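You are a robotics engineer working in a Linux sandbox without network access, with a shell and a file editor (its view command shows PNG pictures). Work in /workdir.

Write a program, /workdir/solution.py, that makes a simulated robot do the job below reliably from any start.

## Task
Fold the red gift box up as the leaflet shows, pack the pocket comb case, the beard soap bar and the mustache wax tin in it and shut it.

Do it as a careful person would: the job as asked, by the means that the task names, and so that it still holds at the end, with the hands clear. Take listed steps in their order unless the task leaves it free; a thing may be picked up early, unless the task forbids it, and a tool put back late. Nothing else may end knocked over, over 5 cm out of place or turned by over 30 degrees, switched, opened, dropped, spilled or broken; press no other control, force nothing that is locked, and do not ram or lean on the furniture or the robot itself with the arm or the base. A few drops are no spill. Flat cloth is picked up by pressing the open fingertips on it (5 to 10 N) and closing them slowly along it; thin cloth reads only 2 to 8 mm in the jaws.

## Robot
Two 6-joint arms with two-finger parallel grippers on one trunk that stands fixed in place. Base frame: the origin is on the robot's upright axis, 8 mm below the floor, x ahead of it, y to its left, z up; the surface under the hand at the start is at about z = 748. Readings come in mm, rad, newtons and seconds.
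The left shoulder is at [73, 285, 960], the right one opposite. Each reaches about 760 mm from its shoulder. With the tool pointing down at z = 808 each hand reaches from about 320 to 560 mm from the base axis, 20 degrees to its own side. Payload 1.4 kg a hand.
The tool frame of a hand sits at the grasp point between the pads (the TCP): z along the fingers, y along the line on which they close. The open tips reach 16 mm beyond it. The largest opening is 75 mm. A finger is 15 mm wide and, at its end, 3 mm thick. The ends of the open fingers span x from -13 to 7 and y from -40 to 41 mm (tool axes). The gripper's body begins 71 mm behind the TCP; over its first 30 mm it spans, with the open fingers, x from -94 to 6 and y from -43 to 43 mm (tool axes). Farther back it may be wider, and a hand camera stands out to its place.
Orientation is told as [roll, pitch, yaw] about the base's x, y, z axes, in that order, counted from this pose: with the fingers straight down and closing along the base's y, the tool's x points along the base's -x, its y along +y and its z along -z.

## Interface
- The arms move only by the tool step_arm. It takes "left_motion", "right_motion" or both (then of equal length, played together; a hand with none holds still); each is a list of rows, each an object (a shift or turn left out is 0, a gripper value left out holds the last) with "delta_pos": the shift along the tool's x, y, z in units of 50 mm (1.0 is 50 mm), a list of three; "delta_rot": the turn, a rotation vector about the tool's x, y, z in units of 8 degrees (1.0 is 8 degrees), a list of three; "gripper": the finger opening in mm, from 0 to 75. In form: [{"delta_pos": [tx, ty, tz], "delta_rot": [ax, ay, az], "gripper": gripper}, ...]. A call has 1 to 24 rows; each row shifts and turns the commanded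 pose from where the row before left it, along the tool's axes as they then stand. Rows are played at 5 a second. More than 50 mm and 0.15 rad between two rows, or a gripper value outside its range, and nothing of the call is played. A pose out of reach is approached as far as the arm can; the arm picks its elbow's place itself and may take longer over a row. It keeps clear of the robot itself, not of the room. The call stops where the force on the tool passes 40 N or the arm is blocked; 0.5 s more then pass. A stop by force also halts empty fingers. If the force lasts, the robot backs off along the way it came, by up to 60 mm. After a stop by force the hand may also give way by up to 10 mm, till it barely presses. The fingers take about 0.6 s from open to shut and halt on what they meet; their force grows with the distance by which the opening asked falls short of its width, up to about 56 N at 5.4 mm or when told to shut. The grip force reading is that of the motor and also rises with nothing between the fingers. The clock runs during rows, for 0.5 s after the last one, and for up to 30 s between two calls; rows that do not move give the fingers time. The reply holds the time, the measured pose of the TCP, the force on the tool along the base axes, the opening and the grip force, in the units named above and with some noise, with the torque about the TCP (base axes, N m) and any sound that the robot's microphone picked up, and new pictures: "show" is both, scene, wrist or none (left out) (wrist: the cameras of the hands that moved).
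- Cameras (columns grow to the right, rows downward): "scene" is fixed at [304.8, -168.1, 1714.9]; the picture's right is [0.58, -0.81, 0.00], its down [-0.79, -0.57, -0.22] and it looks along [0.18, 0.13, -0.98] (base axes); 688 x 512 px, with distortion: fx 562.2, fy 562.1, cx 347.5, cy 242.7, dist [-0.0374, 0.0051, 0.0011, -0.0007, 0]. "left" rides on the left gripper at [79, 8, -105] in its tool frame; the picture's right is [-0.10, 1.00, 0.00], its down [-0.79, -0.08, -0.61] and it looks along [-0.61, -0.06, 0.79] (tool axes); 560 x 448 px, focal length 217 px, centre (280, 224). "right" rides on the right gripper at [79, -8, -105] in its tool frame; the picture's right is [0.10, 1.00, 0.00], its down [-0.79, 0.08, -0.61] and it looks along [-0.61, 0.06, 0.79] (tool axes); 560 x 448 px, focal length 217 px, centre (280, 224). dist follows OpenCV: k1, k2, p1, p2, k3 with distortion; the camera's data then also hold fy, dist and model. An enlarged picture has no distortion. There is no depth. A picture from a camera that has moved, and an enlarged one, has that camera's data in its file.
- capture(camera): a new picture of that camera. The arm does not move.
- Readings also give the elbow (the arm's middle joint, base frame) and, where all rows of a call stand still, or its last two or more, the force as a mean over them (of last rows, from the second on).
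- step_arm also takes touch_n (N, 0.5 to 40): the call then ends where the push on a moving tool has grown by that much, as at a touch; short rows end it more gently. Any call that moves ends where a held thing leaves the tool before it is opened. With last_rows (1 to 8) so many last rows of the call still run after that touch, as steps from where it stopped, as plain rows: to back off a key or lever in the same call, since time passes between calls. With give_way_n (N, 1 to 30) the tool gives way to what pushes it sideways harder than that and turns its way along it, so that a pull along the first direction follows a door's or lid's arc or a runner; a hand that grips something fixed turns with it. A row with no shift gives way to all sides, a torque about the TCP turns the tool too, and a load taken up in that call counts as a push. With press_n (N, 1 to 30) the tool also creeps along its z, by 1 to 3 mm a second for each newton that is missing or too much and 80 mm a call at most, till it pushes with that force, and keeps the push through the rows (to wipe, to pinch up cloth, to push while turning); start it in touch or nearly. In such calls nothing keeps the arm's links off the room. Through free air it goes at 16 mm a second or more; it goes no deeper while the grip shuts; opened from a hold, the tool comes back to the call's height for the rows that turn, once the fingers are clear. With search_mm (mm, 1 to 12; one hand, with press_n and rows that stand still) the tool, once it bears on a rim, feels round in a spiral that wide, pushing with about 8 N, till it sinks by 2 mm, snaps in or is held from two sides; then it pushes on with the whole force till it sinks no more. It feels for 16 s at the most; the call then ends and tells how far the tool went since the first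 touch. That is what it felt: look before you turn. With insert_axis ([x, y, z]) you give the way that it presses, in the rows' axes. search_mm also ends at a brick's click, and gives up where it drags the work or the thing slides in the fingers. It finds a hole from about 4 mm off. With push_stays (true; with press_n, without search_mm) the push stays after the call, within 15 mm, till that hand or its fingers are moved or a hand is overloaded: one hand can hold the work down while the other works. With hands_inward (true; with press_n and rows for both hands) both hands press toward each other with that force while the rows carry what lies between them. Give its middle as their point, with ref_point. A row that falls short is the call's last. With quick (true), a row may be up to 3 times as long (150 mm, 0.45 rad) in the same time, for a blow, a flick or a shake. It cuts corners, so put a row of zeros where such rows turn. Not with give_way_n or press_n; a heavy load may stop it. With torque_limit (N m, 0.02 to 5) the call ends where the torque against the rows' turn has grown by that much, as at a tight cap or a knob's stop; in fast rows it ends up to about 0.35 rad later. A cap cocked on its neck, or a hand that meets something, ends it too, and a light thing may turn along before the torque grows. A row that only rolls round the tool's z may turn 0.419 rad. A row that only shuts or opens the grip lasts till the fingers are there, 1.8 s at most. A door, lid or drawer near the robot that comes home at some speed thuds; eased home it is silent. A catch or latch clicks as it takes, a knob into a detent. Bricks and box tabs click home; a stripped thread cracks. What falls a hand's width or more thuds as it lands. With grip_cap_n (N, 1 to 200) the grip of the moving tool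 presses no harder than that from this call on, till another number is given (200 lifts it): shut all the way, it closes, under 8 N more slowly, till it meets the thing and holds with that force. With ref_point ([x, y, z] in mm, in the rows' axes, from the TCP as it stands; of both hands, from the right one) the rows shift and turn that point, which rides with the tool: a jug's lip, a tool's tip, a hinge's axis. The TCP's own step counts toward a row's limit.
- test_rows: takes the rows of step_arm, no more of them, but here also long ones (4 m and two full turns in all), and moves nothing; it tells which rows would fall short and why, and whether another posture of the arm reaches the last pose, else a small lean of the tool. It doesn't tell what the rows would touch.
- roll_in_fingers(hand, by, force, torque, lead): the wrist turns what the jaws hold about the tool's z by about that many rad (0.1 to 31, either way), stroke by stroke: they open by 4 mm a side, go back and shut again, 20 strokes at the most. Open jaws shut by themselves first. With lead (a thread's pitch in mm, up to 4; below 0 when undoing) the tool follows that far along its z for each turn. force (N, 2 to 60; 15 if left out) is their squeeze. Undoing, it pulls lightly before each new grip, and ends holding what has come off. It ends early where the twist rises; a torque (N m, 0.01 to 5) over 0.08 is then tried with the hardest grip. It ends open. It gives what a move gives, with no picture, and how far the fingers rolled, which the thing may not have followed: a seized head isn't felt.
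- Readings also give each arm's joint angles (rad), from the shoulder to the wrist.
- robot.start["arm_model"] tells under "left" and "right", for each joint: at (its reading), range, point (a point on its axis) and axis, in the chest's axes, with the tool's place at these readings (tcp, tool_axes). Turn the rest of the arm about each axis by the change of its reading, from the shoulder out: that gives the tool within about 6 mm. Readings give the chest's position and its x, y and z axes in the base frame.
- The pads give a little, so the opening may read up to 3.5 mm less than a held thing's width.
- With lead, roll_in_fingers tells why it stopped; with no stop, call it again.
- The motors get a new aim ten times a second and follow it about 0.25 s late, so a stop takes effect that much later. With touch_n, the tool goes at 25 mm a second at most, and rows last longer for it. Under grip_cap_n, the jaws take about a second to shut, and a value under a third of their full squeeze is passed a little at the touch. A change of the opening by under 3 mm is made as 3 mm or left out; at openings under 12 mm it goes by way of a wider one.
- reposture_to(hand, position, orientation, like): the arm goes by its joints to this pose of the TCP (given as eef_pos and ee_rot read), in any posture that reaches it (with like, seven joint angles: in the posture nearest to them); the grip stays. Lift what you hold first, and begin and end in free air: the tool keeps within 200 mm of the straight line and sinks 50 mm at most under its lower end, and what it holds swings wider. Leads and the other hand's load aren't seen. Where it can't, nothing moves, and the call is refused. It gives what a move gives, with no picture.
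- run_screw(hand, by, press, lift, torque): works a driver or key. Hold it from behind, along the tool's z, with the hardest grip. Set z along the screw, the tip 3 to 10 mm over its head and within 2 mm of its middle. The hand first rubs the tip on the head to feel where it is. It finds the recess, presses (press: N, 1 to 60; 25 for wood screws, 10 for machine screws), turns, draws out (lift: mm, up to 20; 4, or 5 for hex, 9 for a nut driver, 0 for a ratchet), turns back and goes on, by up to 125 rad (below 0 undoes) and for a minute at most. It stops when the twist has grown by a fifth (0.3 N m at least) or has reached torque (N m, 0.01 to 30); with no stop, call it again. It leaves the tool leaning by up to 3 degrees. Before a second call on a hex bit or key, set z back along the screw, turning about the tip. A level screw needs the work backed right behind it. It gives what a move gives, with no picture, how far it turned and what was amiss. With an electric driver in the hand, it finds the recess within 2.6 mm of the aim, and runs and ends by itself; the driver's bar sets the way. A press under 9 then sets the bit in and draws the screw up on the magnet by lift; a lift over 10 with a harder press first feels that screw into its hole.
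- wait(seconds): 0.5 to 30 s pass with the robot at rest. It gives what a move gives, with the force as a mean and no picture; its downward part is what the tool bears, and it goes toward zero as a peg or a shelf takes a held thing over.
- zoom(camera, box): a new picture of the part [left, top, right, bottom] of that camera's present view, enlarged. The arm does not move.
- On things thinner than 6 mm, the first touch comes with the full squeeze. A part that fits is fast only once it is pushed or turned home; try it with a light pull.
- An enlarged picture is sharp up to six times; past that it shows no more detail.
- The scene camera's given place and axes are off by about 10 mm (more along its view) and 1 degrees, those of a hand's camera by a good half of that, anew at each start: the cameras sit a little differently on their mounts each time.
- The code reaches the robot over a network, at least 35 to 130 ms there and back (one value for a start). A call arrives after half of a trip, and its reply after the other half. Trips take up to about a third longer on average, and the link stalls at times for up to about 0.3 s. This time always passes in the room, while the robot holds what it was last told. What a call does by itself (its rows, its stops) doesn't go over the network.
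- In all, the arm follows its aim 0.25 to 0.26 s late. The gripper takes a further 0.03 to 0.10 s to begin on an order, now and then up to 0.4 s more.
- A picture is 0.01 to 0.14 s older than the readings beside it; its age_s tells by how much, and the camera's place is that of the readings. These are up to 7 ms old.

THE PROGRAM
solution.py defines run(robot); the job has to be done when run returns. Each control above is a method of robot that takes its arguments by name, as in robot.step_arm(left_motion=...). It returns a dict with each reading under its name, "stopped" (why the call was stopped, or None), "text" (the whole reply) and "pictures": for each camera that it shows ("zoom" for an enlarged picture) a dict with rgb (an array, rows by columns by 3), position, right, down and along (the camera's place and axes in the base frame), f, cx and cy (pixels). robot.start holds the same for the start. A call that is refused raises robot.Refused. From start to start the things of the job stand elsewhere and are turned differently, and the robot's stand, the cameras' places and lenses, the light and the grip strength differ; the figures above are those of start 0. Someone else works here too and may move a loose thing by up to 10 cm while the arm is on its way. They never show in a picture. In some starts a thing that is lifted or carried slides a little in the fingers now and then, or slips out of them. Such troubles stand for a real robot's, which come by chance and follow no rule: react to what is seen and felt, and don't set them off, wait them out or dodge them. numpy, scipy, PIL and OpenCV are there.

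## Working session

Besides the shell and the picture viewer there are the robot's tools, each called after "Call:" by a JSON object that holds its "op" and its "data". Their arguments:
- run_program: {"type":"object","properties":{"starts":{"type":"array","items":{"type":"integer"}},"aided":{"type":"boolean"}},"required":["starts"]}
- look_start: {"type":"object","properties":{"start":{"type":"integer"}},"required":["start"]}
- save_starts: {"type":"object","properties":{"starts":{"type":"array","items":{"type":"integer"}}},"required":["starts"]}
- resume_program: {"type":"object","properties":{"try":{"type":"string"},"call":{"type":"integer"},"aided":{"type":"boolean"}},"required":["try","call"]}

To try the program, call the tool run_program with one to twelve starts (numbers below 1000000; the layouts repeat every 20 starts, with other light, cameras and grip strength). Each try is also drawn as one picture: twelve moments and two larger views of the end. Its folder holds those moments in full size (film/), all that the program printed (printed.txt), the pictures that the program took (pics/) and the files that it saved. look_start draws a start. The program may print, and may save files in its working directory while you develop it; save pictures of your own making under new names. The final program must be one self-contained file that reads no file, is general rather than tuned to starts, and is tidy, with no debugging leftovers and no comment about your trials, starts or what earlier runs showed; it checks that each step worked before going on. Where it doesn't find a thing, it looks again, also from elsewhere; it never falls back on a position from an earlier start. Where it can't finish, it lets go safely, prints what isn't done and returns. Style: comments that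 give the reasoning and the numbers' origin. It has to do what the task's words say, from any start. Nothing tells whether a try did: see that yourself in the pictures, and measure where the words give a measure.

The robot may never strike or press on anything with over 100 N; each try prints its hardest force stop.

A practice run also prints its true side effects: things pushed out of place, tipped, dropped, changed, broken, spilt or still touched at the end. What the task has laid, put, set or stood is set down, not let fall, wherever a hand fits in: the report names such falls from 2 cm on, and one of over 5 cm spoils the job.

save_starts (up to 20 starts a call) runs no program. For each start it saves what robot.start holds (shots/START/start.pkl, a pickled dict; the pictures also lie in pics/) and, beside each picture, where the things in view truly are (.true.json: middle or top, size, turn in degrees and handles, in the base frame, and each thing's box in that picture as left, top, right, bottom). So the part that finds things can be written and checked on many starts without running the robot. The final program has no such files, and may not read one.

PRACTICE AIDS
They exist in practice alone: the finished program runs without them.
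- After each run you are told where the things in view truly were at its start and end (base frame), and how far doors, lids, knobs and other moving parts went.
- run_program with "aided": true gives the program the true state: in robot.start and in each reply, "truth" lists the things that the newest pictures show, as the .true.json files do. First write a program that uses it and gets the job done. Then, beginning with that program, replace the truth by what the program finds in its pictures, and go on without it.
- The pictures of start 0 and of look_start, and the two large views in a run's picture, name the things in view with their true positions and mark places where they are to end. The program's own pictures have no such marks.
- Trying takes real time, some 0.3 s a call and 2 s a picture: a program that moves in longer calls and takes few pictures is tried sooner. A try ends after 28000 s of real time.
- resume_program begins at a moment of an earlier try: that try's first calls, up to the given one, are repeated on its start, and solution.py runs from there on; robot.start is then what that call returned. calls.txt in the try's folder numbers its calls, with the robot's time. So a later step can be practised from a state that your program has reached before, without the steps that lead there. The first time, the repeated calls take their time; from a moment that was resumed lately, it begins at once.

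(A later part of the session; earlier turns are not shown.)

```bash
cd /workdir/dev && wc -l *.py && cat mk.sh && cat e5.py && cat x.py
```

```text
   98 arm.py
   23 body.py
   22 box.py
   62 cal1.py
   29 cal2.py
   33 cal3.py
   22 cal4.py
   30 cal5.py
   35 cal6.py
   22 cal7.py
   55 dry.py
   39 e1.py
   31 e2.py
   29 e3.py
   21 e4.py
    3 e5.py
   11 e6.py
   38 fast.py
    7 fine.py
   38 geo.py
   57 kin.py
   17 lay.py
   16 lv.py
   14 mont.py
   22 ovl.py
   13 p1.py
  227 prim.py
   14 r1.py
   24 r2.py
   13 r3.py
   24 r4.py
   13 r5.py
    7 r6.py
   15 r7.py
  131 see.py
   24 srch.py
   11 stiff.py
   11 t1.py
   17 top.py
   68 viz.py
    8 wr.py
   93 x.py
 1487 total
cd /workdir/dev; cat kin.py arm.py x.py box.py see.py prim.py e5.py > ../solution.py; python3 dry.py "$@" 2>&1 | grep -v '^  File\|^    \|^Trace'
def run(robot):
    x=X.load(robot,'/workdir/runs/080_start2/b.pkl')
    coin(x,'right'); x.save('a'); roll(x,'right'); tophold(x,'right',15); lift(x,'right',30,(30,0));lift(x,'left',30,(-30,0)); via(x,'right',DOWN@rd([0,0,1],-90)); via(x,'left',DOWN@rd([0,0,1],-90)); park(x); look(x); x.state(); x.save('c'); x.snap('c')
# experiment helpers
import pickle,cv2,builtins
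def print(*a): builtins.print(*a,file=open('o.txt','a'))
np.set_printoptions(suppress=True,precision=1,linewidth=200)
def ori(az,lean=0,to=0):
    """camera side toward az (deg, box frame); hand leans by lean toward azimuth to"""
    a,l,t=np.radians([az,lean,to])
    return rotv(l*np.array([-np.sin(t),np.cos(t),0]))@tool([0,0,-1],x=[np.cos(a),np.sin(a),0])
SH={'left':'L','right':'R','front':'f','back':'b','wall':'w','outer':'o','inner':'i','top':'t','ear':'e','lid':'l','wing':'g','tuck':'tk','flap':''}
class Halt(Exception): pass
class X(Rig):
    G=np.eye(4)
    def __init__(s,robot):
        Rig.__init__(s,robot); s.sc=s.r['pictures']['scene']; s.fix=np.eye(4); s.B=flat(385,0,740,-90); s.ang={}
    def log(s,cam,pic):
        a=s.arm.get(cam); T=s.fix@given(pic) if a is None else a.tip()@getattr(a,'mount',np.eye(4))
        pickle.dump(dict(call=s.calls,cam=cam,pic={**pic,'rgb':cv2.imencode('.png',pic['rgb'])[1]},T=T,B=s.B,G=s.G,ang=dict(s.ang),truth=s.r.get('truth'),q={h:(b.q,b.way) for h,b in s.arm.items()}),open('views.pkl','ab'))
    def P(s,p,R): return s.B@pose(R,p)
    def W(s,p,R,F=(0,0,0),g=None,off=(0,0,0)): return (s.B@at(p,R,off),s.B[:3,:3]@F,g)
    def wait(s,t,tag=None):
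        s.r=s.robot.wait(seconds=t); s.calls+=1
        for a in s.arm.values(): a.read(s.r)
        if tag: s.state(tag)
    def state(s,tag=''):
        o=[]
        for t in s.r.get('truth',[]):
            if t['name']=='red gift box': o.insert(0,'box%s y%d t%d'%(np.round(app(inv(s.B)@s.G,t['centre'])).astype(int),t['yaw'],t['tilt']))
        o+=[''.join(SH[w] for w in n.split())+'=%.0f'%v for n,v in angs(s).items() if abs(v)>1.9]
        Bi=np.linalg.inv(s.B)
        print(s.calls,tag,*['%s%s g%.0f F%s'%(h[0].upper(),(Bi@s.arm[h].tip())[:3,3],s.arm[h].width,np.round(Bi[:3,:3]@s.arm[h].F).astype(int)) for h in getattr(s,'hs',HANDS)],*o[:1],*sorted(o[1:]))
    def go(s,tag=None,step=25,turn=.12,free=False,grip={},swing=False,kw={},learn=False,**tg):
        s.hs=list(tg)
        paths={h:(s.arm[h].swing(T) if swing else s.arm[h].line(T if isinstance(T,list) else [T],step,turn)) for h,T in tg.items()}
        if not s.play(paths,grip,free=list(tg) if free or learn else (),**kw) and 'touch_n' not in kw: s.state('STOP'); s.snap('stop'); raise Halt
        if free: s.settle(list(tg))
        if tag is not None: s.state(tag)
    def snap(s,name,p=(0,30,30),w=130,hands=()):
        sc=s.sc;d=app(s.B,p)-sc['position']; z=d@sc['along']; u=sc['cx']+sc['f']*(d@sc['right'])/z; v=sc['cy']+sc['f']*(d@sc['down'])/z
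        if w:
            s.r=r={**s.r,**s.robot.zoom(camera='scene',box=[int(u-w),int(v-w*.75),int(u+w),int(v+w*.75)])}; s.calls+=1
            cv2.imwrite(f's{s.calls:03d}_{name}.png',r['pictures']['zoom']['rgb'][...,::-1])
        for h in hands:
            r=s.robot.capture(camera=h); s.calls+=1; cv2.imwrite(f's{s.calls:03d}_{name}_{h}.png',r['pictures'][h]['rgb'][::-1,::-1,::-1])
    def save(s,name):
        d=dict(s.__dict__); d.pop('robot'); d['arm']={h:{**a.__dict__,'ch':a.ch.__dict__} for h,a in s.arm.items()}; pickle.dump(d,open(name+'.pkl','wb')); print('saved',name,s.calls)
    @staticmethod
    def load(robot,f):
        s=X.__new__(X); s.__dict__=pickle.load(open(f,'rb')); s.robot=robot
        for h,d in list(s.arm.items()):
            a=Arm.__new__(Arm); a.__dict__=d; c=Chain.__new__(Chain); c.__dict__=d['ch']; a.ch=c; s.arm[h]=a
        return s
GEO=pickle.load(open('/workdir/dev/truthgeo.pkl','rb'))[0]
def trueB(x,gauge=False):
    X_=[];Y=[]
    for t in x.r['truth']:
        n=t['name'][13:]
        if t['name']=='red gift box': X_.append([0,0]);Y.append(t['centre'][:2]); yaw=t['yaw']; z=t['foot_top_z'][0]
        if n in ('front wall','back wall','left outer wall','right outer wall'): X_.append(GEO[n+':pivot']);Y.append(t['pivot'][:2])
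    X_=np.array(X_);Y=np.array(Y);a=X_-X_.mean(0);b=Y-Y.mean(0)
    an=np.arctan2((a[:,0]*b[:,1]-a[:,1]*b[:,0]).sum()+3000*np.sin(np.radians(yaw)),(a*b).sum()+3000*np.cos(np.radians(yaw)));R=rotv([0,0,an])
    T=pose(R,np.r_[Y.mean(0)-R[:2,:2]@X_.mean(0),z if gauge else x.B[2,3]-x.G[2,3]])
    if gauge: x.G=x.B@inv(T); print('gauge',x.B[:3,3]-T[:3,3],np.degrees(logr(x.G[:3,:3])))
    x.B=x.G@T

def at(p,R,off=(0,0,0)):
    return pose(R,np.asarray(p,float)-R@np.asarray(off,float))
def hz(x,h,name,y=0,w=50):
    k=1 if h=='left' else -1
    d=np.array([0,y,16.])-[79,8*k,-105]; z=d@[-.61,-.06*k,.79]; u=280+217*(d@[-.1*k,1,0])/z; v=224+217*(d@[-.79,-.08*k,-.61])/z
    r=x.robot.zoom(camera=h,box=[int(u-w),int(v-w*.75),int(u+w),int(v+w*.75)]); x.calls+=1
    cv2.imwrite(f's{x.calls:03d}_{name}.png',r['pictures']['zoom']['rgb'][::-1,::-1,::-1])
def rd(ax,deg): return rotv(unit(ax)*np.radians(deg))
def up(x):
    for a in x.arm.values(): a.force=np.zeros(3); a.g=a.sent=a.width
def angs(x):
    T={t['name'][13:]:t for t in x.r.get('truth',[]) if 'now' in t}; A={n:t['now'] for n,t in T.items()}
    def tilt(n):
        a=x.B[:3,:3].T@T[n]['axis']*(1 if 'left' in n else -1); return np.degrees(np.arctan2(a[2],a[1]))
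    for n in T:
        if 'back ear' in n: A.setdefault('back wall',tilt(n))
        if 'front ear' in n: A.setdefault('front wall',-tilt(n))
    for n in T:
        if 'wing' in n and 'back wall' in A: A.setdefault('lid',(tilt(n)+90)%360-90-A['back wall'])
    return A
def hzp(x,h,name,p,w=50):
    k=1 if h=='left' else -1
    d=app(inv(x.arm[h].tip()@inv(TIP))@x.B,p)-[79,8*k,-105]; z=d@[-.61,-.06*k,.79]; u=280+217*(d@[-.1*k,1,0])/z; v=224+217*(d@[-.79,-.08*k,-.61])/z
    u=np.clip(u,w,560-w); v=np.clip(v,w,448-w)
    r=x.robot.zoom(camera=h,box=[int(u-w),int(v-w*.75),int(u+w),int(v+w*.75)]); x.calls+=1
    cv2.imwrite(f's{x.calls:03d}_{name}.png',r['pictures']['zoom']['rgb'][::-1,::-1,::-1])
def rejoin(x,calls):
    x.r=x.robot.start; x.calls=calls
    for h,a in x.arm.items(): a.read(x.r); a.aim=read_pose(x.r,h); a.goal=a.q.copy(); a.force=np.zeros(3); a.sent=-9; a.g=a.width
```

```bash
cd /workdir/dev && cat prim.py
```

```text
def O(lean,rock=0,yaw=0): return rd([0,0,1],yaw+1e-9)@rd([0,1,0],lean+1e-9)@rd([1,0,0],-rock+1e-9)@ori(270)
def look(x):
    x.r={**x.r,**x.robot.capture(camera='scene')}; x.calls+=1; trueB(x)
def drag(x,goal,p0=(125,10),n=6):
    P=x.P; W=x.W; G=pose(rd([0,0,1],goal[2]),[goal[0],goal[1],x.B[2,3]])
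    for k in range(n):
        D=np.linalg.inv(x.B)@G; d=D[:3,3]; an=np.degrees(logr(D[:3,:3])[2])
        if np.linalg.norm(d)<12 and abs(an)<4: break
        Rw={h:x.B[:3,:3].T@rd([0,0,1],-90)@R for h,R in zip(HANDS,(ori(200,20,190),ori(340,20,350)))}; p={'left':np.array([-p0[0],p0[1],4.]),'right':np.array([p0[0],p0[1],4.])}
        if k==0: x.go(swing=True,grip=dict(left=0,right=0),**{h:P(p[h]+[0,0,30],Rw[h]) for h in HANDS})
        x.go(free=True,**{h:P(p[h]+[0,0,6],Rw[h]) for h in HANDS})
        N=8
        pt=lambda h,t:rd([0,0,1],an*t+1e-9)@p[h]+t*d
        x.go('drag',step=10,**{h:[W(p[h],Rw[h],(0,0,-N))]*2+[W(pt(h,t),Rw[h],.5*N*unit(pt(h,t+.01)-pt(h,t))+[0,0,-N]) for t in (.05,.25,.5,.75,1,1,1)]+[W(pt(h,1),Rw[h],[0,0,-N]),W(pt(h,1)+[0,0,20],Rw[h])] for h in HANDS})
        look(x)
MY=np.diag([1,-1,1.])
def OE(nu,k,lean,rock=0,yaw=0):
    R=O(lean,rock,yaw); return rd([0,0,1],nu+1e-9)@(R if k>0 else MY@R@MY)
def hold(x,h,p,R,N=12,swing=False,g=0):
    a=x.arm[h]; T=np.linalg.inv(x.B)@a.tip(a.goal); p=np.r_[p,3.]
    if a.force[2]<-1: x.go(**{h:[x.W(T[:3,3],T[:3,:3]),x.W(T[:3,3]+[0,0,25],T[:3,:3])]})
    x.go(swing=swing,grip={h:g},**{h:x.P(p+[0,0,25],R)}); x.go(free=True,**{h:x.P(p+[0,0,7],R)})
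    x.go(step=4,**{h:[x.W(p,R,(0,0,-3))]*3+[x.W(p,R,(0,0,-N))]})
def pop(x,h,name,E,nu,k,L,N=6,ws=(8,18,28,38),g=50,lean=6,rock=-20,step=11,t=6,again=False):
    a=x.arm[h]; Z=rd([0,0,1],nu+1e-9); E=np.r_[E,0.]; off=(6*-np.sign(rock),-k*g/2,0); R=OE(nu,k,lean,rock,4*np.sign(rock)); D=4; o=[]; Bi=np.linalg.inv(x.B@pose(Z,E))
    h2=HANDS[h=='left']; b=x.arm[h2]; HT=b.tip(b.goal); F0=b.force.copy(); HF=lambda n:(HT,F0+x.B[:3,:3]@Z@[n*.7,0,0],None)
    Q=lambda u,z,F=(0,0,0),R=R:x.W(E+Z@[u,0,z],R,Z@F,g,off)
    def note(): o.extend([app(Bi@a.tip(),off)[::2],'%.0f'%angs(x).get(name,-9)])
    if not again: x.go(swing=True,grip={h:g},**{h:Q(8,40)[0]})
    x.go(free=True,kw=dict(show='wrist'),**{h:[Q(4,6)]})
    x.go(step=2,**{h:[Q(3,0,(0,0,-1))]+[Q(3,0,(0,0,-2.5))]+[Q(3,0,(0,0,-D))]*2+[Q(0,0,(-min(N,4)-.6*D,0,-D))]*2+[Q(0,0,(-N,0,-D))],h2:[HF(0)]*7+[HF(4)]*3+[HF(N)]}); note()
    pts=[]
    for w in ws:
        c,s=np.cos(np.radians(w)),np.sin(np.radians(w)); pts.append(Q(L*c-L,L*s,(-N*c,0,-N*s*.8)))
    x.go(step=step,**{h:pts}); note()
    x.wait(t,'held'); x.go(**{h:[Q(L*c-L,L*s*.8),Q(10,L*s*.7),Q(10,25)],h2:HF(0)}); note()
    print(name,N,'|',*o)
_d=np.arange(0,74,3.); _S=np.array([(0,-6,6,0,3),(30,-33,7,1.2,10),(57,-57,7,2.5,21),(73,-90,7,3,29)])
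FING=np.array([[np.interp(d,_S[:,0],_S[:,1])*(1-t)+7*t,np.interp(d,_S[:,0],_S[:,j]),-d] for d in _d for j in (3,4) for t in np.linspace(0,1,12)])
def hull(g=0,which=(1,-1)): return np.vstack([(FING+[0,g/2,0])*[1,s,1] for s in which])
def touch(x,name,p,R,gap=0,g=0,which=(1,-1),off=(0,0,0),side=-1):
    """tip pose (box frame) at blank point p of a panel, backed off along its normal till the fingers just touch its outer (side=-1) face"""
    T=fold(x.ang)[name]; Rp=T[:3,:3].T@R; H=(hull(g,which)-off)@Rp.T+np.r_[p,1.]; poly=np.array(PANELS[name][3],'f')
    ins=np.array([cv2.pointPolygonTest(poly,(float(a),float(b)),False)>=0 for a,b in H[:,:2]])
    d=(side*(H[ins,2]-1)).min()
    return at(app(T,np.r_[p,1+side*(1+gap-d)]),R,off)
MX=np.diag([-1,1,1.])
def mir(k,R): return R if k>0 else MX@R@MY
def lift(x,h,dz=30,d=(0,0)):
    a=x.arm[h]; T=np.linalg.inv(x.B)@a.tip(a.goal)
    x.go(**{h:[x.W(T[:3,3],T[:3,:3]),x.W(T[:3,3]+[*d,dz],T[:3,:3])]})
def raise_back(x):
    P=x.P; W=x.W; S=dict(show='both')
    def G(t,w=None,d=26,g=None):
        w=np.interp(t,[0,60],[38,15]) if w is None else w
        x.ang={'back':t,'right wing':w}
        return (x.B@fold(x.ang)['right wing']@pose(rd([0,0,1],8)@O(90),[80+d,180,1]),np.zeros(3),g)
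    x.go('out',right=[P([150,180,55],O(30,-5)),G(0,d=62,g=30)],free=True)
    x.go(step=8,right=[G(0,d=26)],free=True)
    x.go('grip',right=[G(0,d=26,g=0)]*6,kw=dict(grip_cap_n=12))
    x.go('t76',step=15,right=[G(t) for t in (10,20,30,40,50,60,68,76)],kw=S)
    x.wait(8)
    x.go('rel',step=15,right=[G(64,17),G(52,17),G(42,17),G(42,17,g=30),G(42,17),G(42,17,80)],kw=S); x.ang={'back':30,'right wing':28}
def over_back(x,top=156,N=7):
    W=x.W; S=dict(show='both')
    def A(t,u=None,f=0,r=None):
        x.ang.update({'back':min(150,max(30,t)),'lid':0}); c,s=np.cos(np.radians(t)),np.sin(np.radians(t))
        R=O(np.interp(t,[25,60,100,150],[72,70,55,40]),np.interp(t,[50,100,130],[-20,-5,0]) if r is None else np.interp(t,[80,130],[14,0])); r=r or np.interp(t,[85,125],[92,48])
        return W([u or np.interp(t,[28,90],[80,68]),56+r*c+4*s,r*s-4*c],R,f*np.array([0,-s,c]),0,(3,0,0))
    x.go(swing=True,right=A(30,180)[0],grip=dict(right=0)); x.go('in',right=A(30))
    x.go('t',step=12,right=[A(t,f=np.interp(t,[60,100,138,top],[0,1.5,2,N])) for t in np.linspace(35,top,15)],kw=S)
    x.wait(10)
    x.go('rel',step=15,right=[A(t,r=48) for t in (145,130,115,100,85)]+[A(85,180,r=48)],kw=S); x.ang.update(back=92,lid=1)
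def iron(x,w0=28,w1=-12):
    S=dict(show='both')
    def G(w,d=14,g=None,b=95,l=1):
        x.ang.update({'right wing':w,'back':b,'lid':l})
        return (x.B@fold(x.ang)['right wing']@pose(rd([0,0,1],40)@O(90),[80+d,160+.5*d,1]),np.zeros(3),g)
    x.go(swing=True,right=G(w0,90)[0],grip=dict(right=35)); x.go('on',right=[G(w0)],free=True)
    x.go('grip',right=[G(w0,g=0)]*6+[G(w,b=100) for w in np.linspace(w0,w1,5)],kw=dict(grip_cap_n=25,**S)); x.wait(5)
    x.go('off',right=[G(0,b=98),G(0,g=30),G(0),G(0,80)],kw=S)
def over_front(x,w0,top=156,N=7):
    P=x.P; W=x.W; S=dict(show='both'); R=OE(270,-1,15,-32)
    def Fw(t,f=0,d=0):
        x.ang['front']=t; c,s=np.cos(np.radians(t)),np.sin(np.radians(t)); l=np.radians(max(t,70))
        return W([62,-56-57.4*c+12*np.cos(l)-4*np.sin(l)-d,57.4*s-12*np.sin(l)-4*np.cos(l)],R,(0,f*s,f*c),0)
    x.go(right=[P([60,-130,50],R),Fw(w0,0,22),Fw(w0,0,10)],free=True,grip=dict(right=0))
    x.go('f',step=8,right=[Fw(t,np.interp(t,[138,top],[2.5,N])) for t in np.linspace(w0+2,top,13)],kw=S)
    x.wait(10)
    x.go('rel',step=10,right=[Fw(t) for t in (140,125,110,95,80)]+[W([80,-90,100],R)],kw=S); x.ang['front']=88
EARK={'back':((265,55,355),(258,56,346),(244,58,333),(220,58,315)),'front':((349,44,330),(349,45,335),(352,45,336),(374,43,364))}
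def ear(x,h,n,top=158,rest=6,t0=-22):
    k=1 if h=='right' else -1; P=x.P; S=dict(show='both'); sh=lambda T,d:pose(None,x.B[:3,:3]@d)@T
    s=1 if n=='back' else -1; name=f'{h} {n} ear'; x.ang[n]=92
    def E(t,gap=0,f=1,tt=None):
        tt=t if tt is None else tt
        x.ang[name]=t; T=touch(x,name,(k*(86+np.interp(tt,[0,158],[39,44])),s*(56+np.interp(tt,[0,158],[12,9]))),mir(k,ori(*[np.interp(t,[-22,40,95,158],c) for c in zip(*EARK[n])])),gap)
        return (x.B@T,x.B[:3,:3]@fold(x.ang)[name][:3,2]*f*(gap==0),0)
    T=E(t0,9)[0]
    x.go(swing=True,grip={h:0},**{h:sh(T,[45*k,0,20])})
    x.go('at',free=True,**{h:[sh(T,[30*k,0,0]),T]})
    x.go(n+'mid',step=10,kw=S,**{h:[E(u) for u in np.linspace(t0,90,7)[1:]]})
    x.go(n+'top',step=10,kw=S,**{h:[E(u) for u in np.linspace(90,top,5)[1:]]})
    x.wait(rest,'held'); e=.65*top-5
    pts=[E(u,np.interp(u,[e,top],[2,0]),0,top) for u in np.linspace(top,e,5)[1:]]+[E(e,12,0,top)]
    x.go('rel',step=10,kw=S,**{h:pts+[sh(pts[-1][0],[60*k,0,20])]}); x.ang[name]=92
def fear(x,h,top=156,rest=6,t0=-22):
    k=1 if h=='right' else -1; S=dict(show='both'); sh=lambda T,d:pose(None,x.B[:3,:3]@d)@T
    name=f'{h} front ear'; x.ang['front']=92
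    def E(t,gap=0,f=1,two=True):
        x.ang[name]=t; az=np.interp(t,[40,90],[352,360])
        R=mir(k,ori(az,44,az+np.interp(t,[100,125],[0,3])) if two else ori(np.interp(t,[40,95],[349,354]),45,np.interp(t,[-22,95],[330,340])))
        T=touch(x,name,(k*(86+np.interp(t,[0,158],[40,43])),-56-12),R,gap,which=(-k,))
        g=0 if not two else 50 if t<100 else min(50,T[1,3]+57+np.interp(t,[100,130],[5,0]))
        return (x.B@T@pose(None,(0,k*g/2,0)),x.B[:3,:3]@fold(x.ang)[name][:3,2]*f*(gap==0)*np.interp(t,[100,140],[1,.3]),g)
    T=E(t0,9,two=False)[0]
    x.go(swing=True,grip={h:0},**{h:sh(T,[45*k,0,25])})
    x.go('at',free=True,step=12,**{h:[sh(T,[30*k,0,3]),T]})
    x.go('one',step=10,kw=S,**{h:[E(u,two=False) for u in np.linspace(t0,95,7)[1:]]})
    x.go('re',step=10,kw=S,**{h:[E(u,3,0,False) for u in (75,55)]+[E(42,8,0,False),E(42,8),E(42,8),E(42,8)]})
    x.go('mid',step=10,kw=S,**{h:[E(u) for u in (60,80,100)]})
    x.go('top',step=4,kw=S,**{h:[E(u) for u in np.linspace(100,top,7)[1:]]})
    x.wait(rest,'held'); e=.65*top-5
    pts=[E(u,np.interp(u,[e,top],[2,0]),0) for u in np.linspace(top,e,5)[1:]]+[E(e,12)]
    x.go('rel',step=6,kw=S,**{h:pts+[sh(pts[-1][0],[60*k,0,20])]}); x.ang[name]=92
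def side(x,h,rock=-33,v0=-5,d=44,pops=True):
    k=1 if h=='right' else -1; P=x.P; S=dict(show='both'); nu=0 if k>0 else 180; M=np.array([k,1,1.])
    if pops:
        pop(x,h,h+' inner wall',(k*206.8,-15),nu,k,58,ws=(10,20,40),rock=-32)
        pop(x,h,h+' inner wall',(k*206.8,-15),nu,k,58,N=4,ws=(20,40,60,80),again=True,rock=-32); x.save('b')
    def pts(ph,ps):
        x.ang.update({h+' outer':ph,h+' top':ps/2,h+' inner':ps/2}); T=fold(x.ang)
        return T[h+' inner'],T[h+' outer']
    def push(ph,ps,f=1.5,back=0,g=70):
        I,_=pts(ph,ps); lam=np.interp(ph+ps,[32,100,190],[8,25,36]); R=mir(k,O(lam,rock))
        if ph+ps<80: p=app(I,[k*206.8,v0,0]); off=(0,g/2+5,-(56-d))
        else: p=app(I,[k*(151+d),v0,-3]); off=(0,g/2+1.5,-1)
        off=np.array(off)*[1,k,1]
        return x.W(p+[k*back,0,0],R,I[:3,2]*f*(back==0),g,off)
    def pinch(ps,sq=0):
        I,Ow=pts(88,ps); a=app(I,[k*(151+d),v0,-3]); b=app(Ow,[k*(88.3+16),v0,-3]); e=(b-a)*M
        return x.W((a+b)/2,mir(k,O(np.degrees(np.arctan2(-e[2],e[0])) if ps<160 else (180-ps)/2,rock)),(-k*1.,0,0),max(0,np.linalg.norm(e)-4-sq),(0,0,-1))
    x.go('near',free=True,grip={h:70},**{h:[pose(None,(0,0,25))@push(0,32,back=20)[0],push(0,32,back=10)]})
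    for seg in ([(0,32),(0,45),(0,60),(8,70),(20,70),(35,70),(50,70)],[(65,70),(78,70),(87,70)],[(88,85),(88,100)]):
        x.go('p%d'%seg[-1][0],step=8,kw=S,**{h:[push(*a) for a in seg]})
    x.snap('up',(86*k,0,30),80)
    for seg in ((100,110,120,130),(140,150,160),(170,180)):
        x.go('q%d'%seg[-1],step=4,turn=.05,kw={**S,'grip_cap_n':200},**{h:[pinch(a) for a in seg]})
    sh=lambda p,dz:(pose(None,(0,0,dz))@p[0],*p[1:])
    x.go('sq',kw={**S,'grip_cap_n':15},**{h:[pinch(180,20)]*6}); hz(x,HANDS[k<0],'z',w=70)
    x.go('press',step=4,kw=S,**{h:[sh(pinch(180,20),-15)]*3})
    x.go('press2',step=4,kw={**S,'grip_cap_n':40},**{h:[sh(pinch(180,20),-30)]*3}); hz(x,HANDS[k<0],'z',w=70)
    x.go(**{h:[pinch(180,20)]*2})
    x.go('open',kw=S,**{h:[pinch(180,-25)]*4+[(pose(None,(0,0,70))@pinch(180)[0],np.zeros(3),None)]}); x.snap('end',(86*k,0,30),80,hands=HANDS)
def side2(x,h,rock=-33,v0=-5,d0=13,G=19,first=True):
    k=1 if h=='right' else -1; S=dict(show='both')
    def panel(o,t,i):
        x.ang.update({h+' outer':o,h+' top':t,h+' inner':i}); return fold(x.ang)[h+' inner']
    def push(o,t,i,d,g,f=1.,back=0):
        I=panel(o,t,i); R=mir(k,O(np.interp(o+t+i,[32,100,140],[8,25,35]),rock))
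        if d>40 and o+t+i<80: p=app(I,[k*206.8,v0,0]); off=(0,g/2+5,-(56-d))
        else: p=app(I,[k*(151+d),v0,-2]); off=(0,g/2+1.5,-1)
        return x.W(p+[k*back,0,0],R,I[:3,2]*f*(back==0),g,np.array(off)*[1,k,1])
    def die(u,z,lam,g,F=(0,0)): return x.W([k*u,v0,z],mir(k,O(lam,rock)),(k*F[0],0,F[1]),g,(0,k*g/2,0))
    if first:
        x.go('near',free=True,grip={h:70},**{h:[pose(None,(0,0,25))@push(0,8,24,44,70,back=20)[0],push(0,8,24,44,70,back=10)]})
        x.go('up',step=8,kw=S,**{h:[push(*a,44,70,1.5) for a in [(0,8,24),(0,12,33),(0,15,45),(8,18,52),(20,18,52),(35,18,52),(50,18,52),(65,18,52),(78,18,52),(87,18,52)]]})
        x.wait(5)
        x.go('rel',step=10,kw=S,**{h:[push(75,14,42,44,70,0),push(60,10,32,44,70,0),push(50,8,28,44,70,back=8),push(48,8,31,d0,G,back=12)]},free=True); return
    x.go(free=True,**{h:[push(48,8,31,d0,G,back=8)]})
    M=np.array([k,1,1.])
    def pinch(t,i,d,r,F=(-.5,0),sq=0,o=89):
        I=panel(o,t,i); a=app(I,[k*(151+d),v0,0]); b=app(fold(x.ang)[h+' outer'],[k*(88.3+r),v0,0]); e=(b-a)*M
        return x.W((a+b)/2,mir(k,O(np.degrees(np.arctan2(-e[2],e[0])) if t+i<160 else (180-t-i)/4,rock)),(k*F[0],0,F[1]),np.clip(np.linalg.norm(e)-sq,0,75))
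    x.go('up2',step=6,kw=S,**{h:[push(o,*[np.interp(o,[48,90],c) for c in ((8,14),(31,40))],d0,G,.5) for o in (48,60,70,80,87)]})
    for seg in ([(30,45,12,54,(-.3,-1.5)),(60,45,13,50,(0,-2.5))]+[(95,45,14,44,(0,-2))]*3,[(90,50,30,30,(-.3,-1)),(90,50,47,17,(-.5,-.5))]):
        x.go('q',step=3,turn=.05,kw={**S,'grip_cap_n':200},**{h:[pinch(*a) for a in seg]})
    x.ang.update({h+' outer':90,h+' top':90,h+' inner':90}); latch(x,h,rock,v0)
def latch(x,h,rock=-33,v0=-5,lam=-4):
    k=1 if h=='right' else -1; S=dict(show='both')
    def jaw(z,lam,g,F=(0,0),sq=0): return x.W([k*89.5,v0,z],mir(k,O(lam,rock)),(k*F[0],0,F[1]),g-sq,(0,-k*g/2,0))
    x.go('f',step=3,turn=.05,kw=S,**{h:[jaw(19,0,30),jaw(18,lam,25)]})
    for g in (20,15,10): x.go(None,step=2,turn=.05,kw={**S,'grip_cap_n':18},**{h:[jaw(18,lam,g)]*3})
    x.go('sq',kw={**S,'grip_cap_n':18},**{h:[jaw(18,lam,6,sq=6)]*4+[jaw(18,0,6,sq=6)]*2})
    x.go('c2',kw={**S,'grip_cap_n':3},**{h:[jaw(18,0,6,sq=6)]*5})
    for z in (11,6): x.go('dn',step=.7,kw=S,**{h:[jaw(z,0,6,(0,-7),6)]*4})
    x.go('open',kw=S,**{h:[jaw(12,0,6,sq=6)]+[jaw(12,0,6,sq=-14)]*4}); x.go('up',**{h:[jaw(85,0,6,sq=-14)]})
def sidepops(x,h):
    k=1 if h=='right' else -1; nu=0 if k>0 else 180
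    pop(x,h,h+' inner wall',(k*206.8,-15),nu,k,58,ws=(10,20,40),rock=-32)
    pop(x,h,h+' inner wall',(k*206.8,-15),nu,k,58,N=4,ws=(20,40,60,80),again=True,rock=-32)
def tophold(x,h,N=10,v0=-10):
    k=1 if h=='right' else -1; R=mir(k,O(72,-20)); Q=lambda z,n=0,u=70:x.W([k*u,v0,z],R,(0,0,-n),0)
    x.go(grip={h:0},**{h:[Q(90,u=110)]}); x.go(free=True,**{h:[Q(68)]})
    x.go('th',step=4,**{h:[Q(60,3)]*3+[Q(60,N)]})
def coin(x,h,v0=-10,N=22):
    k=1 if h=='right' else -1; S=dict(show='wrist'); M=np.array([k,1,1.]); R=mir(k,O(78,-20))
    def push(o,t,i,F=(0,0),back=0,d=24):
        x.ang.update({h+' outer':o,h+' top':t,h+' inner':i}); p=app(fold(x.ang)[h+' inner'],[k*(151+d),v0,-1])
        return x.W(p+[k*back,0,0],R,(-k*F[0],0,-F[1]),0,(3,-k*2,0))
    x.go(grip={h:0},**{h:[push(46,8,33,back=25)]}); x.go(free=True,**{h:[push(46,8,33,back=10)]})
    x.go('up2',step=6,kw=S,**{h:[push(o,8,33,(.6,0)) for o in (46,60,70,80,88)]})
    x.go('flat',step=4,kw=S,**{h:[push(90,15,50,(1.5,1.5)),push(90,20,70,(1.5,3))]})
    for n in (10,15,20,25): x.go('n%d'%n,step=4,kw=S,**{h:[push(90,20,70,(3,n))]*2})
    x.wait(5,'w')
    x.go('rel',step=6,kw=S,**{h:[push(90,20,70,(1,2)),push(88,20,40),push(70,20,40),push(50,20,40),push(50,20,30,back=20)]})
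def roll(x,h,rock=-33,v0=-5):
    k=1 if h=='right' else -1; S=dict(show='wrist'); M=np.array([k,1,1.])
    def panel(o,t,i):
        x.ang.update({h+' outer':o,h+' top':t,h+' inner':i}); return fold(x.ang)[h+' inner']
    def pinch(o,t,i,d,r,F=(-.5,0),gap=0):
        I=panel(o,t,i); a=app(I,[k*(151+d),v0,-gap]); b=app(fold(x.ang)[h+' outer'],[k*(88.3+r),v0,0]); e=(b-a)*M
        return x.W((a+b)/2,mir(k,O(np.degrees(np.arctan2(-e[2],e[0])),rock)),(k*F[0],0,F[1]),np.clip(np.linalg.norm(e),0,75),(4,0,0))
    def rear(o,back=0):
        panel(o,50,38); return x.W(app(fold(x.ang)[h+' outer'],[k*(88.3+34),v0,0])+[k*back,0,0],mir(k,O(np.interp(o,[50,90],[55,40]),rock)),(-k*1.*(back==0),0,0),66,(4,-k*33,0))
    x.go(free=True,**{h:[pose(None,(0,0,25))@rear(48,35)[0],rear(48,10)]},grip={h:66})
    x.go('up3',step=6,kw={**S,'grip_cap_n':200},**{h:[rear(o) for o in (50,60,70,80,89)]})
    for a in ((55,40,40,34),(68,48,40,32),(80,56,40,28),(86,62,42,22)): x.go('q',step=3,turn=.05,kw=S,**{h:[pinch(89,*a,F=(-1,-.7))]*3})
    panel(90,90,90); latch(x,h,rock,v0)
def via(x,h,R,g=0,p=(215,-40,105)):
    k=1 if h=='right' else -1; a=x.arm[h]; T=inv(x.B)@a.tip(a.goal); p=np.multiply(p,(k,1,1))
    x.go(**{h:[x.P([p[0],T[1,3],p[2]],T[:3,:3])]}); x.go(swing=True,grip={h:g},**{h:x.P(p,R)})
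def basehold(x,h):
    k=1 if h=='right' else -1; R=mir(-k,ori(171,28,198))
    via(x,h,R); x.go(**{h:x.P([k*60,-14,70],R)}); hold(x,h,(k*36,-7),R,12)
def baseoff(x,h):
    k=1 if h=='right' else -1; lift(x,h,72,(k*30,-7))
```

```bash
cd /workdir/dev && cat arm.py box.py
```

```text
import re
HANDS=('left','right')
TIP=pose(None,(-1,0,15.5))
SAG=np.radians([0,.05,.14,.4,.45,0]); PLAY=np.radians([.18,.06,.04,.04,.04,.02]); HANG=np.radians([0,0,0,.1,.12,.15])
LAG=np.radians([.2,.8,.6,.42,.4,.38])
def app(T,X): return np.asarray(X,float)@T[:3,:3].T+T[:3,3]
KP=np.array([80,80,80,10,10,10.])
class Unreachable(Exception): pass
class Arm:
    def __init__(s,h,r):
        s.h=h; s.ch=Chain(r['arm_model'][h],(0,0,960)); s.aim=read_pose(r,h)
        s.off=np.zeros(6); s.base=np.eye(4); s.way=np.zeros(6); s.fr=np.c_[np.zeros(6),np.zeros(6),LAG]; s.cov=np.tile(np.diag(np.radians([.5,.05,.12])**2),(6,1,1)); s.read(r); s.g0=s.grav(s.q); s.goal=s.q.copy(); s.g=75; s.force=np.zeros(3); s.sent=75
    def read(s,r):
        s.q=s.ch.ik(read_pose(r,s.h),np.array(r[s.h+'_joint angles'])[REAL])[0]; s.F=np.array(r[s.h+'_wrist_force']); s.width=r[s.h+'_gripper_width']
    def grav(s,q):
        T,J,P=s.ch.fk(q,True); A=J[3:].T; tau=np.zeros(6)
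        for k,c,m in [(1,(P[1]+P[2])/2,1.47),(2,(P[2]+P[3])/2,0.98),(3,(P[3]+P[4])/2,0.47),(4,(P[4]+P[5])/2,0.4),(5,app(T,[-40,0,-90.]),0.6)]:
            tau[:k+1]+=(A[:k+1]*np.cross(c-P[:k+1],[0,0,-9.81e-3*m])).sum(1)
        return tau
    def dq(s,q,way):
        g=s.grav(q); return s.off+SAG*g+HANG*np.tanh(g/.05)-PLAY*way
    def feat(s,q): return np.c_[np.ones(6),(s.grav(q)-s.g0)*[1,1,1,8,8,0],s.way]
    def learn(s,q0):
        f=s.feat(s.q); e=s.ch.ik(s.aim,s.q)[0]-s.q-(f*s.fr).sum(1)
        for j in range(6):
            if abs(s.q[j]-q0[j])>.012 and .9<abs(s.way[j])<1.1:
                P=s.cov[j]; P[0,0]+=np.radians(.05)**2; k=P@f[j]/(f[j]@P@f[j]+np.radians(.2)**2); s.fr[j]+=k*e[j]; P-=np.outer(k,f[j]@P)
    def tip(s,q=None):
        q=s.q if q is None else q
        return s.base@s.ch.fk(q+s.dq(q,s.way))@TIP
    def solve(s,T,q=None):
        q=s.goal if q is None else q
        lim=s.ch.lim; s.ch.lim=lim+s.off[:,None]+[.03,-.03]
        qt,e=s.ch.ik(np.linalg.inv(s.base)@T@np.linalg.inv(TIP),q+s.off); s.ch.lim=lim
        if e>1: raise Unreachable(f'{s.h} {e:.1f} {np.round(qt,2)} {np.round(T[:3,3])}')
        return qt-s.dq(qt-s.off,s.way)
    def line(s,pts,step=25,turn=.12):
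        out=[];A,FA,gA=s.tip(s.goal),s.force,s.g;q=s.goal
        for p in pts:
            B,FB,gB=p if isinstance(p,tuple) else (p,np.zeros(3),None)
            if gB is None: gB=gA
            n=max(1,int(np.ceil(max(np.linalg.norm(B[:3,3]-A[:3,3])/step,np.linalg.norm(logr(A[:3,:3].T@B[:3,:3]))/turn,np.linalg.norm(FB-FA)/3.01))))
            for i in range(n):
                t=(i+1)/n; q=s.solve(between(A,B,t),q); out.append((q,FA+t*(FB-FA),gA+t*(gB-gA)))
            A,FA,gA=B,FB,gB
        return out
    def give(s,q,F):
        T,J,_=s.ch.fk(q+s.off,True); F=s.base[:3,:3].T@F
        return J.T@np.r_[F,np.cross(15.5*T[:3,2],F)]/1000/KP
    def swing(s,T):
        q=s.solve(T,s.ch.q0*[1,1,1,1,1,0]); n=1
        while True:
            Q=[s.goal+(q-s.goal)*i/n for i in range(n+1)]; F=[s.ch.fk(a) for a in Q]
            if all(np.linalg.norm(a[:3,3]-b[:3,3])<38 and np.linalg.norm(logr(a[:3,:3].T@b[:3,:3]))<.115 for a,b in zip(F,F[1:])): return [(a,np.zeros(3),s.g) for a in Q[1:]]
            n+=1+n//3
class Rig:
    def __init__(s,robot):
        s.robot=robot; s.r=robot.start; s.arm={h:Arm(h,s.r) for h in HANDS}; s.calls=0
    def play(s,paths,grip={},free=(),**kw):
        n=max([len(p) for p in paths.values()]+[1])
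        paths={h:list(paths.get(h,[])) or [(s.arm[h].goal,s.arm[h].force,s.arm[h].g)] for h in set(paths)|set(grip)}
        q0={h:s.arm[h].q for h in HANDS}
        i=0
        while i<n:
            rows={}
            for h,p in paths.items():
                a=s.arm[h]; rows[h+'_motion']=R=[]
                for k in range(i,min(n,i+24)):
                    q,a.force,a.g=p[min(k,len(p)-1)]; a.g=grip.get(h,a.g); g=a.g if abs(a.g-a.sent)>=3 or (a.g!=a.sent and k>=len(p)-1) else None; a.sent=a.sent if g is None else g; d=q-a.goal; a.way=a.way+(np.sign(d)-a.way)*np.minimum(1,np.abs(d)/.004); a.goal=q
                    T=a.ch.fk(q+(a.feat(q)*a.fr).sum(1)+a.give(q,a.force))
                    T=between(a.aim,T,min(1,49/(np.linalg.norm(T[:3,3]-a.aim[:3,3])+1e-9),.147/(np.linalg.norm(logr(a.aim[:3,:3].T@T[:3,:3]))+1e-9)))
                    R.append(row(a.aim,T,g)); a.aim=T
            s.r=r=s.robot.step_arm(**rows,**kw); s.calls+=1
            for a in s.arm.values(): a.read(r)
            pickle.dump((s.calls,{h:(a.ch.ik(a.aim,a.q)[0]-a.q,a.ch.fk(a.q,True)[1].T@np.r_[a.F/1000,r[h+'_wrist_torque']],a.q,a.goal) for h,a in s.arm.items()},r.get('truth')),open('jl.pkl','ab'))
            ex=[l for l in r['text'].split('\n') if not l.startswith(('left_','right_','time','chest','left joints','right joints','truth','stops so')) and 'mean' not in l]
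            if ex and 'held thing' not in ex[0]: print('  !!',s.calls,ex)
            if r['stopped'] and 'held thing' in r['stopped']:
                for h,a in s.arm.items(): a.aim=read_pose(r,h); a.sent=a.width; paths.setdefault(h,[(a.goal,a.force,a.g)])
                i+=int(re.search(r'in row (\d+)',r['text'])[1]); n=max(n,i+1); continue
            if r['stopped'] or 'out of reach' in r['text']:
                for h in HANDS if r['stopped'] else paths:
                    a=s.arm[h]; a.aim=read_pose(r,h); a.goal=a.q.copy(); a.force=np.zeros(3); a.sent=-9
                return False
            i+=24
        for h in free:
            s.arm[h].learn(q0[h])
        return True
    def settle(s,hs,tol=1.,n=4):
        for _ in range(n):
            hs=[h for h in hs if np.linalg.norm(s.err(h))>tol]
            if not hs: break
            for h in hs:
                a=s.arm[h]; e=a.goal-a.q; sg=np.sign(e)
                a.way=np.where(np.abs(e)<np.radians([.1,.15,.15,.2,.2,.4]),a.way,np.where(a.way*sg>.5,a.way+.7*e/a.fr[:,2],.8*sg))
            s.play({h:[] for h in hs})
    def err(s,h):
        a=s.arm[h]; return a.tip()[:3,3]-a.tip(a.goal)[:3,3]
def mirror(P): return [(-u,v) for u,v in P[::-1]]
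def both(P): return P+mirror(P)
EAR=[(86,58),(133.5,58),(137.4,62),(137.4,96.3),(112.5,110.3),(86,112)]
PANELS={'base':(None,None,None,both([(88.3,-56),(88.3,56)])),
 'front':('base',(0,-56),(-1,0),[(0,-102.6),(7.6,-105.8),(10.8,-113.4),(86,-113.4),(86,-56),(-86,-56),(-86,-113.4),(-10.8,-113.4),(-7.6,-105.8)]),
 'back':('base',(0,56),(1,0),both([(86,56),(86,114.3)])),
 'lid':('back',(0,114.3),(1,0),both([(80,114.3),(80,223.7)])),
 'tuck':('lid',(0,223.7),(1,0),both([(75.7,223.7),(75.7,253.5),(74.1,261.9),(69.2,269.2),(62.2,273.9),(53.8,275.6)]))}
for h,k in (('left',-1),('right',1)):
    for n,par,u,P in [('front ear','front',86,[(a,-b) for a,b in EAR[::-1]]),('back ear','back',86,EAR),
        ('outer','base',88.3,[(88.3,-56.7),(146.4,-56.7),(146.4,56.7),(88.3,56.7)]),
        ('top',h+' outer',146.4,[(146.4,-53.7),(151,-53.5),(151,53.5),(146.4,53.7)]),
        ('inner',h+' top',151,[(151,-53.5),(206.8,-50.7),(206.8,50.7),(151,53.5)]),
        ('wing','lid',80,[(80,116),(86.6,116.8),(95.9,120.9),(104.2,127.1),(113,136.6),(121.5,148.5),(129.5,162.1),(129.5,201),(80,218.6)])]:
        PANELS[h+' '+n]=(par,(k*u,0),(0,-k),P if k>0 else mirror(P))
def fold(ang):
    T={}
    for n,(par,p,a,_) in PANELS.items():
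        if par is None: T[n]=np.eye(4); continue
        R=rotv(np.r_[a,0]*np.radians(ang.get(n,0))); p=np.r_[p,1.]
        T[n]=T[par]@pose(R,p-R@p)
    return T
```

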